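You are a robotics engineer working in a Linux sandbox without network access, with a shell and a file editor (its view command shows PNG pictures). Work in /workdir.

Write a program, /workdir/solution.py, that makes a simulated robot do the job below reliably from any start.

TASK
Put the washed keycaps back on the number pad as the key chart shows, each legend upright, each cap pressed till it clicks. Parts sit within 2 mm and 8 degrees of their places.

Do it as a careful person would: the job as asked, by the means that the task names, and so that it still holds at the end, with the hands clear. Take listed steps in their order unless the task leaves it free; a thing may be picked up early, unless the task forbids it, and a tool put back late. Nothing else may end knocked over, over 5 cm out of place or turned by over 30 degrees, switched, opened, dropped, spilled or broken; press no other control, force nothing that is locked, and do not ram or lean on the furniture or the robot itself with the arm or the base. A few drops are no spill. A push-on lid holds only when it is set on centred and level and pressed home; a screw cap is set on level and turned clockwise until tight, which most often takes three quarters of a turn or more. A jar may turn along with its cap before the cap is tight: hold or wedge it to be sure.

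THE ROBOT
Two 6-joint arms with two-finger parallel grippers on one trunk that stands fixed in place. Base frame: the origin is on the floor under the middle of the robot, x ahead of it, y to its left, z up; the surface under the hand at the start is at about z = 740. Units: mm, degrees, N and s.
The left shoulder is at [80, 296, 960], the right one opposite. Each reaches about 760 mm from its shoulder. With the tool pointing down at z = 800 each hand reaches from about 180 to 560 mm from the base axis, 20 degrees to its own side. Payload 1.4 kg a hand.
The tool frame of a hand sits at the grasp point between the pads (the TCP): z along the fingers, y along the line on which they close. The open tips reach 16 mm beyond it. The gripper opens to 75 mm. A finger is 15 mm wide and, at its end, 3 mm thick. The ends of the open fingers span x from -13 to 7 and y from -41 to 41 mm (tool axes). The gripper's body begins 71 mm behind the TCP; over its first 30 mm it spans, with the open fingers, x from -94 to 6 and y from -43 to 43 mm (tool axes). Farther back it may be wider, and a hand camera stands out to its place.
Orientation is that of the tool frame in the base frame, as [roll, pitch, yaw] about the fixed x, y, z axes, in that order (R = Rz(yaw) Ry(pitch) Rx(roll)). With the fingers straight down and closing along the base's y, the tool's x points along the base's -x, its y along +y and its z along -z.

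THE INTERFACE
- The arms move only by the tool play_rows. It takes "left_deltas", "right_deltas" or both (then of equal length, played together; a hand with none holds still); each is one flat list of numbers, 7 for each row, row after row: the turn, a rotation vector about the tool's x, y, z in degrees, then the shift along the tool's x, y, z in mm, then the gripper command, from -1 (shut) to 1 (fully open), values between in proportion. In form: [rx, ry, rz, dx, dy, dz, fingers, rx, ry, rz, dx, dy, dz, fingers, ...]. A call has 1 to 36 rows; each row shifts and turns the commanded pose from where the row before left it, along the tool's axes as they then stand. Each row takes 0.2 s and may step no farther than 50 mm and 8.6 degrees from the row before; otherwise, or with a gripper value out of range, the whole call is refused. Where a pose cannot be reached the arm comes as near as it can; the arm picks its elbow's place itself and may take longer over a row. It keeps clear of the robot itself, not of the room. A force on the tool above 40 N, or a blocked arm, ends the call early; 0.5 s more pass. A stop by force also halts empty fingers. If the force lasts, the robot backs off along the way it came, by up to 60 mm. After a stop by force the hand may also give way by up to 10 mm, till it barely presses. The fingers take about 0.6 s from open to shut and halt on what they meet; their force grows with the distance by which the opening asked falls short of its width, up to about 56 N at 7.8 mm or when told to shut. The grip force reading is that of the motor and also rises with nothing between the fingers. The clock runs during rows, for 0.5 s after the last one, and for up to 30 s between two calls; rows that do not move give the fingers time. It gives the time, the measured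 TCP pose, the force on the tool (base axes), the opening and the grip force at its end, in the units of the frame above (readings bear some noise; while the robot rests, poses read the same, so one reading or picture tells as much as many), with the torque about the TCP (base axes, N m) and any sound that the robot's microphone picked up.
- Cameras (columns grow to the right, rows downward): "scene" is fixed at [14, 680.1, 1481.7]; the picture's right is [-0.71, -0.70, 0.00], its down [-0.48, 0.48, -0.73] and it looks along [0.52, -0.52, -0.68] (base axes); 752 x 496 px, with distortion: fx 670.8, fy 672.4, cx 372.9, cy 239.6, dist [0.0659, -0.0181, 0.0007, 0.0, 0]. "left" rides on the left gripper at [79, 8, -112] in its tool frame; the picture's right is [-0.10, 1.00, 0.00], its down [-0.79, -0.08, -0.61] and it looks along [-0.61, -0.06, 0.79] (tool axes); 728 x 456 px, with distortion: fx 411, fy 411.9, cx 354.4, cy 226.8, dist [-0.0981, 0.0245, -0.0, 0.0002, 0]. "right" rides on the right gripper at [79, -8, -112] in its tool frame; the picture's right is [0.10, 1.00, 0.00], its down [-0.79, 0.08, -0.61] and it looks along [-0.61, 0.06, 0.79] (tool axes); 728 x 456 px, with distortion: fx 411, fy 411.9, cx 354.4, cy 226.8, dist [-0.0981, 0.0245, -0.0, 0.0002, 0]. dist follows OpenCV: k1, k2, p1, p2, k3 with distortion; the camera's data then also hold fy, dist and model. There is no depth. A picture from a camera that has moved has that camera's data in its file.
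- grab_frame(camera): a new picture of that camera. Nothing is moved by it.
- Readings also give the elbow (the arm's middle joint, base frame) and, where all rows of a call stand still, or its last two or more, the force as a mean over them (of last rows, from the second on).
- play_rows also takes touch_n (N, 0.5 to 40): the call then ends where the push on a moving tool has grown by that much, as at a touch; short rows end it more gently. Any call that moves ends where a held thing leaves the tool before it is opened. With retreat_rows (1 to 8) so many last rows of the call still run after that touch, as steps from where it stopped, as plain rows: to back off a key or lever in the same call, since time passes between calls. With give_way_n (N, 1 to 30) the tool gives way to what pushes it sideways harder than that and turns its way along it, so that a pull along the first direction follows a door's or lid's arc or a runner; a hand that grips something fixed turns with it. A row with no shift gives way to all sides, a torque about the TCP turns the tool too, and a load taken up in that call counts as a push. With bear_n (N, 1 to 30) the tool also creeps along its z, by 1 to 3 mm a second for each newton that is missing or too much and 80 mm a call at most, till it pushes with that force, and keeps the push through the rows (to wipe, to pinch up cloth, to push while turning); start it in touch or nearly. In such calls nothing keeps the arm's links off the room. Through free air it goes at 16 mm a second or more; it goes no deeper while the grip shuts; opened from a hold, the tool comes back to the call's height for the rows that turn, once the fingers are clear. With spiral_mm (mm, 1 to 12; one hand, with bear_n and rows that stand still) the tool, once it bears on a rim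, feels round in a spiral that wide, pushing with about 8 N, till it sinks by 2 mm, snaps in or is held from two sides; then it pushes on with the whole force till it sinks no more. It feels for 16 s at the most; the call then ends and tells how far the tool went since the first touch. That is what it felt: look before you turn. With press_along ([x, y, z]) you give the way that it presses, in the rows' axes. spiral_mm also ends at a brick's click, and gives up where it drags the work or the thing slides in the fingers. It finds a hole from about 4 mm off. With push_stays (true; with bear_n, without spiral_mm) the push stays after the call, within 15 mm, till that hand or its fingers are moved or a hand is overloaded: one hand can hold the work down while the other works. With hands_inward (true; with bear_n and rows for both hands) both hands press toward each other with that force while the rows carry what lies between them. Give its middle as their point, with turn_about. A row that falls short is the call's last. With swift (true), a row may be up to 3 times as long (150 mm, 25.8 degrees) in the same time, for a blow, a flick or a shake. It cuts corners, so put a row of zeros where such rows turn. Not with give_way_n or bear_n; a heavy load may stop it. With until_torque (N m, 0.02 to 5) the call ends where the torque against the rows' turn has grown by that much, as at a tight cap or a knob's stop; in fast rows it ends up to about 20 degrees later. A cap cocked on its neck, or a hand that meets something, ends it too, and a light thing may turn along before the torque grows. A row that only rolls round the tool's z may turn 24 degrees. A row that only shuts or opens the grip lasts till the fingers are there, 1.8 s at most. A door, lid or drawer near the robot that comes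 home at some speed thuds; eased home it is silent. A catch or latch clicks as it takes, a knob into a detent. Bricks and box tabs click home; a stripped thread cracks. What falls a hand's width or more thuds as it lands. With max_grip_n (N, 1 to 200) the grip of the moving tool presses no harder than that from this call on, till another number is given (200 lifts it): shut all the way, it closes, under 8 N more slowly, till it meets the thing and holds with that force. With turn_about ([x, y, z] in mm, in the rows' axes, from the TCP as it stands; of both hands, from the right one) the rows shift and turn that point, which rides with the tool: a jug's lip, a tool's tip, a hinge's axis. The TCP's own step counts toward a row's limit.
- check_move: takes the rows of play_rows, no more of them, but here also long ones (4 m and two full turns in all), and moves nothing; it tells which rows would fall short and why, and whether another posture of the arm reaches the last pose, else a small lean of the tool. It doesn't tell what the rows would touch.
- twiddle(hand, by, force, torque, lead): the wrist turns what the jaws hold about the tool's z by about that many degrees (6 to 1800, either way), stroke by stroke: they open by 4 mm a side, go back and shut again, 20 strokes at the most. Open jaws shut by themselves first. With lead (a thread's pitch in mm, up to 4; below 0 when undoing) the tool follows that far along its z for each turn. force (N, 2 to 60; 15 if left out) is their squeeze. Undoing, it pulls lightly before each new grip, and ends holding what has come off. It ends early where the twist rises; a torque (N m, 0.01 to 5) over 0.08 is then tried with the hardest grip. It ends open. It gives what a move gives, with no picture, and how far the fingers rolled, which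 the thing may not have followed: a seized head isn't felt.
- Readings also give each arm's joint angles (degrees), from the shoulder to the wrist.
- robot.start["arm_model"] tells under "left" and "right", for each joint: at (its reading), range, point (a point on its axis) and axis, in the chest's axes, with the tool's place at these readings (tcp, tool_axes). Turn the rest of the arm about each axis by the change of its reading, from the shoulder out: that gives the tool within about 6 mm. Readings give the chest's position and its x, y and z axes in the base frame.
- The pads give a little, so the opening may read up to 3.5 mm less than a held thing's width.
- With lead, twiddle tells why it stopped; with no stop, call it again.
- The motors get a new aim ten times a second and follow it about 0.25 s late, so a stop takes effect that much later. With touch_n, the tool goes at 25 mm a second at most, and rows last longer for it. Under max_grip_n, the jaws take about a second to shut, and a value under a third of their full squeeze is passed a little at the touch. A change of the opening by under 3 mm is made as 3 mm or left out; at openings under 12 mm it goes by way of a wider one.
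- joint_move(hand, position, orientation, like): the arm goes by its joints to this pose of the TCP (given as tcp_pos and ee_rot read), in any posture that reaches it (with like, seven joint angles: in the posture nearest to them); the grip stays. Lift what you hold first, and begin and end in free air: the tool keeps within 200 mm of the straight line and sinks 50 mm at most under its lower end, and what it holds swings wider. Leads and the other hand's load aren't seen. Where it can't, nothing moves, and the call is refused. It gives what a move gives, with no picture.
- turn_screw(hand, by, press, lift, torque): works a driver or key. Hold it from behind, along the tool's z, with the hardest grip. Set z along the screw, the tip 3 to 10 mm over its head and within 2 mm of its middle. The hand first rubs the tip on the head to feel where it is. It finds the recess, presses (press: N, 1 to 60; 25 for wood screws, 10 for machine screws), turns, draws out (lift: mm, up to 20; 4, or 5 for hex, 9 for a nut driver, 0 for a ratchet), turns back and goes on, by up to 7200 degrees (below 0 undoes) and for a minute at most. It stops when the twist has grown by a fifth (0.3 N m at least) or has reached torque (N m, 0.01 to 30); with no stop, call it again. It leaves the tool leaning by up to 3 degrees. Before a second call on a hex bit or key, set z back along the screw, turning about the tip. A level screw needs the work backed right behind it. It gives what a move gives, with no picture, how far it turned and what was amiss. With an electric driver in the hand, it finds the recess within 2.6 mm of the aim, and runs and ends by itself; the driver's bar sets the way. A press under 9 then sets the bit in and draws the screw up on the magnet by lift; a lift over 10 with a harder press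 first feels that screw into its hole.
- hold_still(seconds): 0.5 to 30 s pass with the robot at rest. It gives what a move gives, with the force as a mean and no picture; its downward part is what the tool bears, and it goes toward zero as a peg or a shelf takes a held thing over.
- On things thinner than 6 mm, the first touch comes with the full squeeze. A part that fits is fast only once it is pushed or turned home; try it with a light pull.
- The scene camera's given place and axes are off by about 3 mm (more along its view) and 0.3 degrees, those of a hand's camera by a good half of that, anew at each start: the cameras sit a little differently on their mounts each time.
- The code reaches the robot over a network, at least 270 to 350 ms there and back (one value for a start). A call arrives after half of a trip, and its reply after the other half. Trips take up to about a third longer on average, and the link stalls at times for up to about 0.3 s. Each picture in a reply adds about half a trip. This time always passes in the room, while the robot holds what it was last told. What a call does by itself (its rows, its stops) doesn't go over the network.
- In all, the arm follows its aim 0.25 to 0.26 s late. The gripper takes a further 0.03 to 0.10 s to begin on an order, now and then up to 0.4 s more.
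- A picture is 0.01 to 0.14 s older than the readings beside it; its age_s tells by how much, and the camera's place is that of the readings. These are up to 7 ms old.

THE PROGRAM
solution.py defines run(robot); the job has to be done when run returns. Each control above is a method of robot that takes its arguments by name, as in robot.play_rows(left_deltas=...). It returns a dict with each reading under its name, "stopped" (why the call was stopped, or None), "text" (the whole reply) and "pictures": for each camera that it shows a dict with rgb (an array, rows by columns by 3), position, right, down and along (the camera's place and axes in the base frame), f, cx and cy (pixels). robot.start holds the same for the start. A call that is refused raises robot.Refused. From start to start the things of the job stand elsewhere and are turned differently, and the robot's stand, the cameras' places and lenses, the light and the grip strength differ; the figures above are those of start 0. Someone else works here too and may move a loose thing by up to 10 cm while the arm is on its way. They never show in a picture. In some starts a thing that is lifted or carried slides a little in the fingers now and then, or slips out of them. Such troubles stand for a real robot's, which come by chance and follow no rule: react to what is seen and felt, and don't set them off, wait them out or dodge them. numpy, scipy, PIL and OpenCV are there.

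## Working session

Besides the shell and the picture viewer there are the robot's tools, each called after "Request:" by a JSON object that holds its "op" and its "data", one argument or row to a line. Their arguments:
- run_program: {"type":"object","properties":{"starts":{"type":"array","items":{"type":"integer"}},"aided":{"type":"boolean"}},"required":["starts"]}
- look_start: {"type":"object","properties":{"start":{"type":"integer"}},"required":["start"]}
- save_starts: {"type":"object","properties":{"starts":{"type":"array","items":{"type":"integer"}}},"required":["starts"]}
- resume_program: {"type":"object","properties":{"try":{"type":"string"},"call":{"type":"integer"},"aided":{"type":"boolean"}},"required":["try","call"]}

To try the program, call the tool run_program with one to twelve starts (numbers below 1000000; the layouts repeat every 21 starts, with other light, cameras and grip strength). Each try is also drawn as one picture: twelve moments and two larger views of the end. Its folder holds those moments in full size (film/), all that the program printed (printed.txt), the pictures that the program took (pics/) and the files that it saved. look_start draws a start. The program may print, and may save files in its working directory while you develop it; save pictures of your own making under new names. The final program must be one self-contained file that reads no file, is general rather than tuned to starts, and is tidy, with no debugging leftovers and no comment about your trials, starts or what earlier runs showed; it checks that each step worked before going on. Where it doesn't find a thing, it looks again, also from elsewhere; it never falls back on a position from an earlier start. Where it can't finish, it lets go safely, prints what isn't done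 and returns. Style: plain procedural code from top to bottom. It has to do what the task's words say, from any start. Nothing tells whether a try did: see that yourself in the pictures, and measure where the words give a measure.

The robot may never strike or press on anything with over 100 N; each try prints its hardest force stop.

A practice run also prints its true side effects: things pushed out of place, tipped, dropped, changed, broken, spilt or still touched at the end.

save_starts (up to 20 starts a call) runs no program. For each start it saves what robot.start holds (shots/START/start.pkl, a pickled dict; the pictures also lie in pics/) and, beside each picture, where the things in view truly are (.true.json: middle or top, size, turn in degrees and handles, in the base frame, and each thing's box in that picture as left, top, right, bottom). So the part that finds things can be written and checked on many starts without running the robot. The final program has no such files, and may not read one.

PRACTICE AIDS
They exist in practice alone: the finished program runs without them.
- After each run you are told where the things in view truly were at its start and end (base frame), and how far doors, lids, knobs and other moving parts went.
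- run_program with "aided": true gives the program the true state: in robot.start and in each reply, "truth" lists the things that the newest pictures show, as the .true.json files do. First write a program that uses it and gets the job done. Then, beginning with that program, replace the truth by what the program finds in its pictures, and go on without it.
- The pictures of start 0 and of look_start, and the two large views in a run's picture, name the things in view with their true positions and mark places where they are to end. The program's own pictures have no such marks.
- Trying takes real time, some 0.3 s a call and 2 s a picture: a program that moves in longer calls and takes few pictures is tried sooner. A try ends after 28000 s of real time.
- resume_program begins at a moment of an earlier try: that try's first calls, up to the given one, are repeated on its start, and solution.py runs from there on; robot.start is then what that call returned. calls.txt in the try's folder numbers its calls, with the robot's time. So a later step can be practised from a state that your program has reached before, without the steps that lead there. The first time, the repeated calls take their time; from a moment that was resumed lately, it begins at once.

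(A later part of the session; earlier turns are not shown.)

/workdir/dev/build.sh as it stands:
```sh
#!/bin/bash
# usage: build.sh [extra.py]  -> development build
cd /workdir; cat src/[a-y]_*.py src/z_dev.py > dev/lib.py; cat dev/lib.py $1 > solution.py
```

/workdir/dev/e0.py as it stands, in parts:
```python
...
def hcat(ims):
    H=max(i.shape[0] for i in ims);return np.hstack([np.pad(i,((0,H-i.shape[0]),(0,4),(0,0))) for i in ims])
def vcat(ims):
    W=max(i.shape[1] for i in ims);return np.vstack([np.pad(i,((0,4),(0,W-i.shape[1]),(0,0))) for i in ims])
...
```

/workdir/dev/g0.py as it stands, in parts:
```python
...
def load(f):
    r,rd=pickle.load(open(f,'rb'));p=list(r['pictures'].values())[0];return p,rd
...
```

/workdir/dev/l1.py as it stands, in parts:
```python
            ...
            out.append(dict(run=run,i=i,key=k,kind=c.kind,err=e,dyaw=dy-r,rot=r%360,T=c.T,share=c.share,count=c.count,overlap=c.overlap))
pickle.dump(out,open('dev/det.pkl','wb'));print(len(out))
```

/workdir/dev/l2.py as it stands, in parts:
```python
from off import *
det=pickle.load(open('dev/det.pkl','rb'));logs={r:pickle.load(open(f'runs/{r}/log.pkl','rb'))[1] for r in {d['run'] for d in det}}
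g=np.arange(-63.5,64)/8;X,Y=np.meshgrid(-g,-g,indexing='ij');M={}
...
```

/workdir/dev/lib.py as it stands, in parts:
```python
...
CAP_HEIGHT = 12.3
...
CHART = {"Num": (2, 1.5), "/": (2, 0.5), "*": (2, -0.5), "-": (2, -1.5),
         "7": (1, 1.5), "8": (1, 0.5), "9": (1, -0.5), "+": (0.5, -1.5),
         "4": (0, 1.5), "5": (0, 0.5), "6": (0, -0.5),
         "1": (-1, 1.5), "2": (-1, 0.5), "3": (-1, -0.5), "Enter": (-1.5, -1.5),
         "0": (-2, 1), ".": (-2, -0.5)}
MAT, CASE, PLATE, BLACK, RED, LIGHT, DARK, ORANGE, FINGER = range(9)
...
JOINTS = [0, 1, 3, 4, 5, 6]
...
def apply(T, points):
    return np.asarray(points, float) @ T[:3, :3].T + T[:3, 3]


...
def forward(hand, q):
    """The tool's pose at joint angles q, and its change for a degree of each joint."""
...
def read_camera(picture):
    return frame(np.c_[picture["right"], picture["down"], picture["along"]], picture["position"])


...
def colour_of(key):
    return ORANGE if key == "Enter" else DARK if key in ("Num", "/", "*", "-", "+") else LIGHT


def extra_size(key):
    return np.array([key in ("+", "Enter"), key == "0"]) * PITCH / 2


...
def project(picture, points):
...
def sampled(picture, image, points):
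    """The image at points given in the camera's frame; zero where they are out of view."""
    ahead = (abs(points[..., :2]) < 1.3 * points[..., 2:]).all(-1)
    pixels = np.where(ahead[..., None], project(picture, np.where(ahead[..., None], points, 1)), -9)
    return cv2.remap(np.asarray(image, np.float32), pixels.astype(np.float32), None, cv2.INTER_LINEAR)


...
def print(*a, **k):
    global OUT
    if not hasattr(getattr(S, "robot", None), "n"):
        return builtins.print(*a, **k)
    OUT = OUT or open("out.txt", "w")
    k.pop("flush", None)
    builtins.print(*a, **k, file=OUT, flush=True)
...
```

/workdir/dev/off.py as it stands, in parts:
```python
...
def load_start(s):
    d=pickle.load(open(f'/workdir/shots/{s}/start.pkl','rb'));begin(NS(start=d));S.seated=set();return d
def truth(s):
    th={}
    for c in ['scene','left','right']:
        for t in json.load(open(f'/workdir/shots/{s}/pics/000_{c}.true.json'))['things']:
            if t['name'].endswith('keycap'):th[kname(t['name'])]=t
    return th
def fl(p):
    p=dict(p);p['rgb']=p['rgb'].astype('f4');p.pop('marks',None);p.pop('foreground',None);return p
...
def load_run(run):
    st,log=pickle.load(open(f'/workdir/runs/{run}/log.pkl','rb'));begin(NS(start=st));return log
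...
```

View /workdir/dev/v.png

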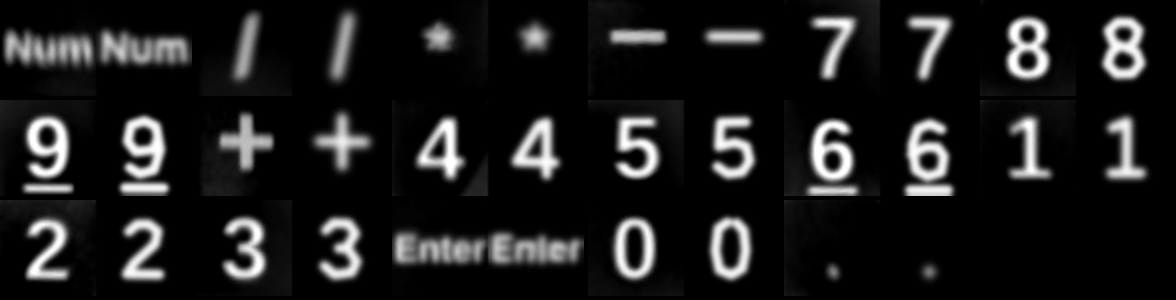

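```bash
cd /workdir; cat > src/e_legend.py <<'E'
# ---------------------------------------------------------------- reading legends

# Each legend as pen strokes, in tenths of a millimetre to the right of and above the cap's middle.
STROKES = {
    "Num": "-49,-15 -49,18 -26,-15 -26,18 | -13,9 -12,-12 -5,-14 4,-13 4,9 | 18,-15 19,8 33,7 33,-15 | 33,7 47,8 49,-15",
    "/": "-5,-33 10,38",
    "*": "-2,15 -2,28 | -17,18 -2,15 12,18 | -11,2 -2,15 7,2",
    "-": "-28,15 30,15",
    "+": "-27,9 29,9 | 1,-21 1,38",
    ".": "0,-28 0,-30",
    "Enter": "-34,14 -51,14 -51,-13 -34,-13 | -51,1 -36,1 | -22,-14 -22,5 -6,5 -6,-14 | 7,12 7,-14 "
             "| 32,-12 20,-12 20,4 32,4 35,-3 20,-3 | 46,-13 46,6 51,7",
    "0": "0,33 13,28 19,10 19,-10 13,-28 0,-33 -13,-28 -19,-10 -19,10 -13,28 0,33",
    "1": "-15,24 3,33 3,-31 | -16,-31 21,-31",
    "2": "-19,21 -9,31 5,31 17,22 13,6 -14,-19 -21,-32 19,-32",
    "3": "-18,23 -9,32 10,31 19,19 9,1 -2,1 | 9,1 20,-16 14,-30 -7,-33 -20,-22",
    "4": "13,-32 13,32 5,29 -25,-17 22,-17",
    "5": "17,33 -15,33 -17,2 3,7 17,3 22,-16 12,-30 -6,-32 -19,-23",
    "6": "16,25 2,33 -13,27 -20,6 -16,-25 -1,-33 16,-28 19,-8 11,3 -3,4 -20,-5 | -25,-50 25,-50",
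    "7": "-19,32 22,32 0,-8 -6,-33",
    "8": "0,2 13,7 19,21 9,33 -9,33 -19,21 -13,7 0,2 15,-4 21,-19 11,-32 -11,-32 -21,-19 -15,-4 0,2",
    "9": "-19,-24 -6,-32 12,-27 20,-2 14,27 0,34 -17,29 -21,9 -11,-4 8,-3 19,8 | -25,-50 25,-50"}
KEYS = list(CHART)
UNLIKELY = 40.0


def drawn_legend(key):
    """A key's legend at four pixels to the millimetre."""
    ink = np.zeros((560, 560), np.uint8)
    for stroke in STROKES[key].split("|"):
        points = np.array([point.split(",") for point in stroke.split()], int) * (4, -4) + 280
        cv2.polylines(ink, [points], False, 255, 30 if key in ("Num", "Enter", "*") else 46)
    return cv2.resize(ink, (56, 56), interpolation=cv2.INTER_AREA).astype(np.float32)


LEGENDS = {key: drawn_legend(key) for key in KEYS}


def read_legend(picture, T, kind):
    """For each key and quarter turn of the cap at T: how unlikely it is that the picture shows that legend."""
    steps = (23.5 - np.arange(48)) / 4
    points = apply(T, np.dstack([*np.meshgrid(steps, steps, indexing="ij"), np.full((48, 48), CAP_HEIGHT)]))
    face = sampled(picture, picture["rgb"].mean(2), points) * (-1 if colour_of(kind) == LIGHT else 1)
    face -= cv2.GaussianBlur(face, (0, 0), 12)
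    pixels = project(picture, points)
    spread = np.c_[pixels[24, 25] - pixels[24, 24], pixels[25, 24] - pixels[24, 24]]
    offsets = np.dstack(np.meshgrid(*[np.arange(-8, 9)] * 2))
    blur = np.exp(-0.5 * np.square(offsets @ spread.T / 0.8).sum(2)).astype(np.float32)
    worth = min(abs(np.linalg.det(spread)) * 150, 60)
    off_centre = np.square(offsets[4:-4, 4:-4]).sum(2) * 0.35
    doubt = np.full((len(KEYS), 4), np.inf)
    for i, key in enumerate(KEYS):
        for quarter in range(4):
            if colour_of(key) == colour_of(kind) and (np.roll(extra_size(key), quarter) == extra_size(kind)).all():
                legend = cv2.filter2D(np.rot90(LEGENDS[key], quarter), -1, blur)
                legend -= cv2.GaussianBlur(legend, (0, 0), 12)
                match = np.maximum(cv2.matchTemplate(legend, face, cv2.TM_CCOEFF_NORMED), 0)
                doubt[i, quarter] = (worth * np.log(1.02 - match ** 2) + off_centre).min()
    return np.minimum(doubt - doubt.min(), UNLIKELY)


E
bash dev/build.sh; cat > dev/l4.py <<'E'
from off import *
det=pickle.load(open('dev/det.pkl','rb'));logs={r:pickle.load(open(f'runs/{r}/log.pkl','rb'))[1] for r in {d['run'] for d in det}}
R=[];t=time.time()
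for d in det:
    if d['share']<.7 or d['err']>25:continue
    k=d['key'];p=fl(logs[d['run']][d['i']]['pic']);T=d['T']
    u=project(p,apply(T,[(6,6,12),(6,-6,12),(-6,-6,12),(-6,6,12)]))
    if u.min()<0 or u[:,0].max()>727 or u[:,1].max()>455:continue
    a=cv2.contourArea(u.astype('f4'))/144
    D=read_legend(p,T,d['kind']);i=KEYS.index(k);q=d['rot']//90;own=D[i,q];E=D.copy();E[i,q]=99;flip=E[i,(q+2)%4];E[i,(q+2)%4]=99
    R.append((k,a,E.min()-own,flip-own,d['kind'],d['share'],KEYS[E.argmin()//4]))
print(len(R),(time.time()-t)/len(R))
for k in KEYS:
    print(k,' '.join('%.1f:%d/%d'%r[1:4] for r in sorted([r for r in R if r[0]==k],key=lambda r:-r[1])))
print([r for r in R if r[2]<-3])
E
python3 dev/l4.py
cat > dev/k1.py <<'E'
from off import *
import glob
A=[];B=[]
for run in ['008_start0','009_start0','011_start0','013_start0','015_start3']:
    try:log=load_run(run)
    except Exception as e:print(run,e);continue
    for d in log:
        h=d['h'];r=d['r'];q=np.array(r[h+'_joint angles'])[JOINTS];T,J=forward(h,q)
        tau=J[:3].T@r[h+'_moment']+np.degrees(J[3:]).T@r[h+'_force']/1000
        A.append(np.array(d['aim'][h])-q);B.append(tau)
A=np.array(A);B=np.array(B)
for j in range(6):
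    c=np.polyfit(A[:,j],B[:,j],1);print(j,c,(B[:,j]-np.polyval(c,A[:,j])).std(),A[:,j].min(),A[:,j].max())
E
python3 dev/k1.py
```

```text
281 0.026315381942694723
Num 6.1:40/40 4.7:40/40 3.7:40/40 2.9:40/38 2.6:35/25 1.7:32/13 1.7:23/15 1.2:16/11
/ 4.0:40/4 3.7:40/2 3.3:40/2 3.2:40/5 2.6:40/1 2.3:28/3 1.6:21/-3 1.6:18/1 1.5:29/0 1.4:26/-2 1.2:20/-2 0.6:4/-2
* 4.2:40/40 3.5:32/40 3.5:39/40 3.5:40/40 2.2:38/40 2.0:8/40 1.7:16/40 0.5:0/2
- 5.6:40/40 2.7:36/40 2.3:40/40 2.2:40/40 2.2:30/40 1.7:17/33 1.7:37/40 1.6:23/40 1.5:31/40 1.3:22/26 1.0:10/11
7 4.6:40/40 3.9:40/40 3.6:40/40 3.4:40/40 3.0:40/40 2.7:40/40 2.4:39/40 2.1:34/38 2.1:35/40 1.8:26/37 1.7:18/24 1.6:23/33 1.5:15/20 1.2:6/11
8 5.4:40/30 4.3:40/20 4.2:40/23 3.5:38/20 3.2:40/19 3.0:31/14 2.9:40/19 2.3:-2/0 1.2:14/3 1.1:9/4 0.7:2/0 0.6:3/0
9 7.2:40/40 6.3:40/40 5.0:40/40 4.2:39/40 4.1:40/40 4.0:40/40 4.0:40/40 3.9:40/40 3.5:37/40 3.3:40/40 3.3:32/40 3.3:39/40 3.2:33/40 3.0:30/40 3.0:30/40 2.8:32/40 2.4:26/40 2.4:25/38 2.2:21/36 2.0:18/29 2.0:21/35 1.9:18/29 1.8:18/28 1.4:11/19 0.7:2/6
+ 6.1:40/40 3.0:40/2 2.6:40/26 1.8:40/28 1.6:40/1 1.4:40/3 1.3:39/0 1.3:40/6 1.2:40/0 1.2:-40/0 1.1:-40/0 1.0:37/-2 1.0:40/16 0.9:40/11 0.8:40/11 0.7:40/9
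4 4.4:40/40 4.4:40/40 4.3:40/40 4.2:40/40 3.6:40/40 3.5:13/14 3.5:40/40 3.4:40/40 3.0:40/40 2.9:40/40 2.6:40/40 2.5:40/40 2.4:40/40 2.3:40/40 2.0:31/40 1.9:31/39 1.7:29/35 1.5:21/28 1.4:20/22 0.8:10/11 0.5:0/0
5 6.3:40/40 6.2:40/40 4.4:40/40 4.3:40/40 4.2:40/40 4.1:40/40 3.8:40/40 3.5:40/40 3.3:40/40 3.1:37/35 3.0:36/37 2.9:40/39 2.9:33/31 2.9:37/32 2.9:33/32 2.7:30/23 2.6:35/36 2.4:27/24 2.4:28/24 2.0:21/18 2.0:22/20 1.9:19/18 1.7:19/17 1.5:14/11 1.4:14/17
6 5.3:40/40 5.0:40/40 4.1:40/40 3.8:39/40 3.7:38/40 3.4:35/40 3.3:40/40 2.8:31/40 2.7:33/40 2.3:19/30 1.9:16/25 1.0:1/5 0.9:0/3 0.8:0/2
1 6.0:40/40 5.7:40/40 5.3:40/40 4.2:40/40 3.9:40/40 3.7:40/40 3.7:40/40 3.3:40/40 3.2:40/40 2.4:35/22 2.3:40/31 2.1:34/25 1.9:30/20 1.7:28/18 1.4:-1/4 1.3:16/14 0.9:3/5
2 6.8:40/40 4.2:40/40 4.0:40/40 3.4:40/40 3.3:40/40 2.8:40/39 2.7:40/35 2.7:40/40 2.6:40/39 2.3:29/26 1.9:27/25 1.9:24/17 1.8:20/12 1.5:5/6 1.3:14/13 1.2:13/12 1.2:14/10 1.2:10/8 1.0:11/9 1.0:8/4 0.7:3/4 0.6:1/4
3 5.3:40/40 5.0:40/40 4.2:40/40 3.8:40/40 3.7:40/40 3.5:40/40 3.3:39/40 3.3:40/40 2.9:32/40 2.6:40/40 2.5:39/40 2.5:28/40 2.4:30/40 2.2:25/38 1.9:22/32 1.8:0/0 1.8:27/38 1.6:20/28 1.5:14/23 1.4:15/23 1.4:15/24 1.2:0/3 1.0:6/11 0.7:4/7
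Enter 4.4:40/40 4.3:40/40 4.0:40/40 3.8:40/40 3.8:40/40 3.7:40/40 3.6:40/40 3.5:40/40 3.1:40/33 2.7:40/32 2.4:40/29 2.3:40/32 2.3:40/30 2.3:40/26 2.1:40/25 2.0:40/25 1.9:40/26 0.6:-40/0
0 5.9:40/3 4.3:40/3 3.9:36/-3 3.3:40/2 2.5:-40/0 2.3:40/0 2.1:39/0 2.0:39/0 2.0:39/0 1.9:39/0 1.9:40/0 1.7:39/0 1.4:39/0 1.4:39/0 1.4:-40/0 1.4:40/0 1.3:39/0 1.3:-40/0 1.2:39/0 1.1:39/0 1.0:-40/0 1.0:40/0 0.9:39/0 0.9:39/0
. 3.6:39/40 2.7:33/37 2.4:25/28 2.3:35/38 2.1:21/25 2.1:19/22 2.0:23/26 1.9:8/10 1.7:16/18 1.0:5/6
[('0', 1.0414819853354453, -40.0, 0.0, '1', 0.7586206896551724, '.'), ('0', 1.3797174212894687, -40.0, 0.0, '1', 0.967741935483871, '.'), ('+', 1.1660037355613895, -40.0, 0.0, '-', 0.7083333333333334, 'Num'), ('0', 1.3238571948410633, -40.0, 0.0, '1', 0.8260869565217391, '9'), ('+', 1.0898266972249582, -40.0, 0.0, '-', 0.7619047619047619, 'Num'), ('0', 2.544240151288654, -40.0, 0.0, '1', 0.96, '9'), ('Enter', 0.6130824072364097, -40.0, 0.0, '0', 0.8, '0')]
008_start0 'pictures'
009_start0 'pictures'
011_start0 'pictures'
0 [-0.91 -0.01] 0.24621028035928438 -0.49214854387190243 0.471472842617473
1 [-0.58 -0.51] 1.4638558681125964 -1.774976082410035 2.894199141099868
2 [-1.9   0.07] 0.9924369471046524 -1.62914993325505 1.6522511854519593
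3 [0.09 0.12] 1.3210330739411311 -4.634304098149823 0.931310926110072
4 [-0.03  0.04] 0.14239162305235956 -0.7746507155266613 1.2851654350960615
5 [-0.14 -0.01] 0.05784591910321334 -0.9850461218716031 0.8713047433415859
```

```bash
cd /workdir; cat > dev/w1.py <<'E'
from off import *
ims=[]
for s in range(20):
    st=load_start(s);th=truth(s);p=fl(st['pictures']['scene']);C=read_camera(p);p.setdefault('fy',p['f'])
    x,y=np.meshgrid(np.arange(860,460,-2.),np.arange(560,-340,-2.),indexing='ij')
    im=sampled(p,p['rgb'],apply(inv(C),np.dstack([x,y,x*0+740])));im=(255*(im/255)**.7).astype('u1')[:,:,::-1].copy()
    for k,t in th.items():cv2.circle(im,(int((560-t['centre'][1])/2),int((860-t['centre'][0])/2)),7,(0,0,255),1)
    cv2.putText(im,'%d (%d)'%(s,len(th)),(3,14),0,.5,(0,255,255));ims.append(cv2.resize(im,None,fx=.85,fy=.85,interpolation=cv2.INTER_AREA))
cv2.imwrite('dev/v.png',vcat([hcat(ims[i:i+4]) for i in range(0,20,4)]))
E
rm -f dev/v.png; python3 dev/w1.py
```

```text
(no output)
```

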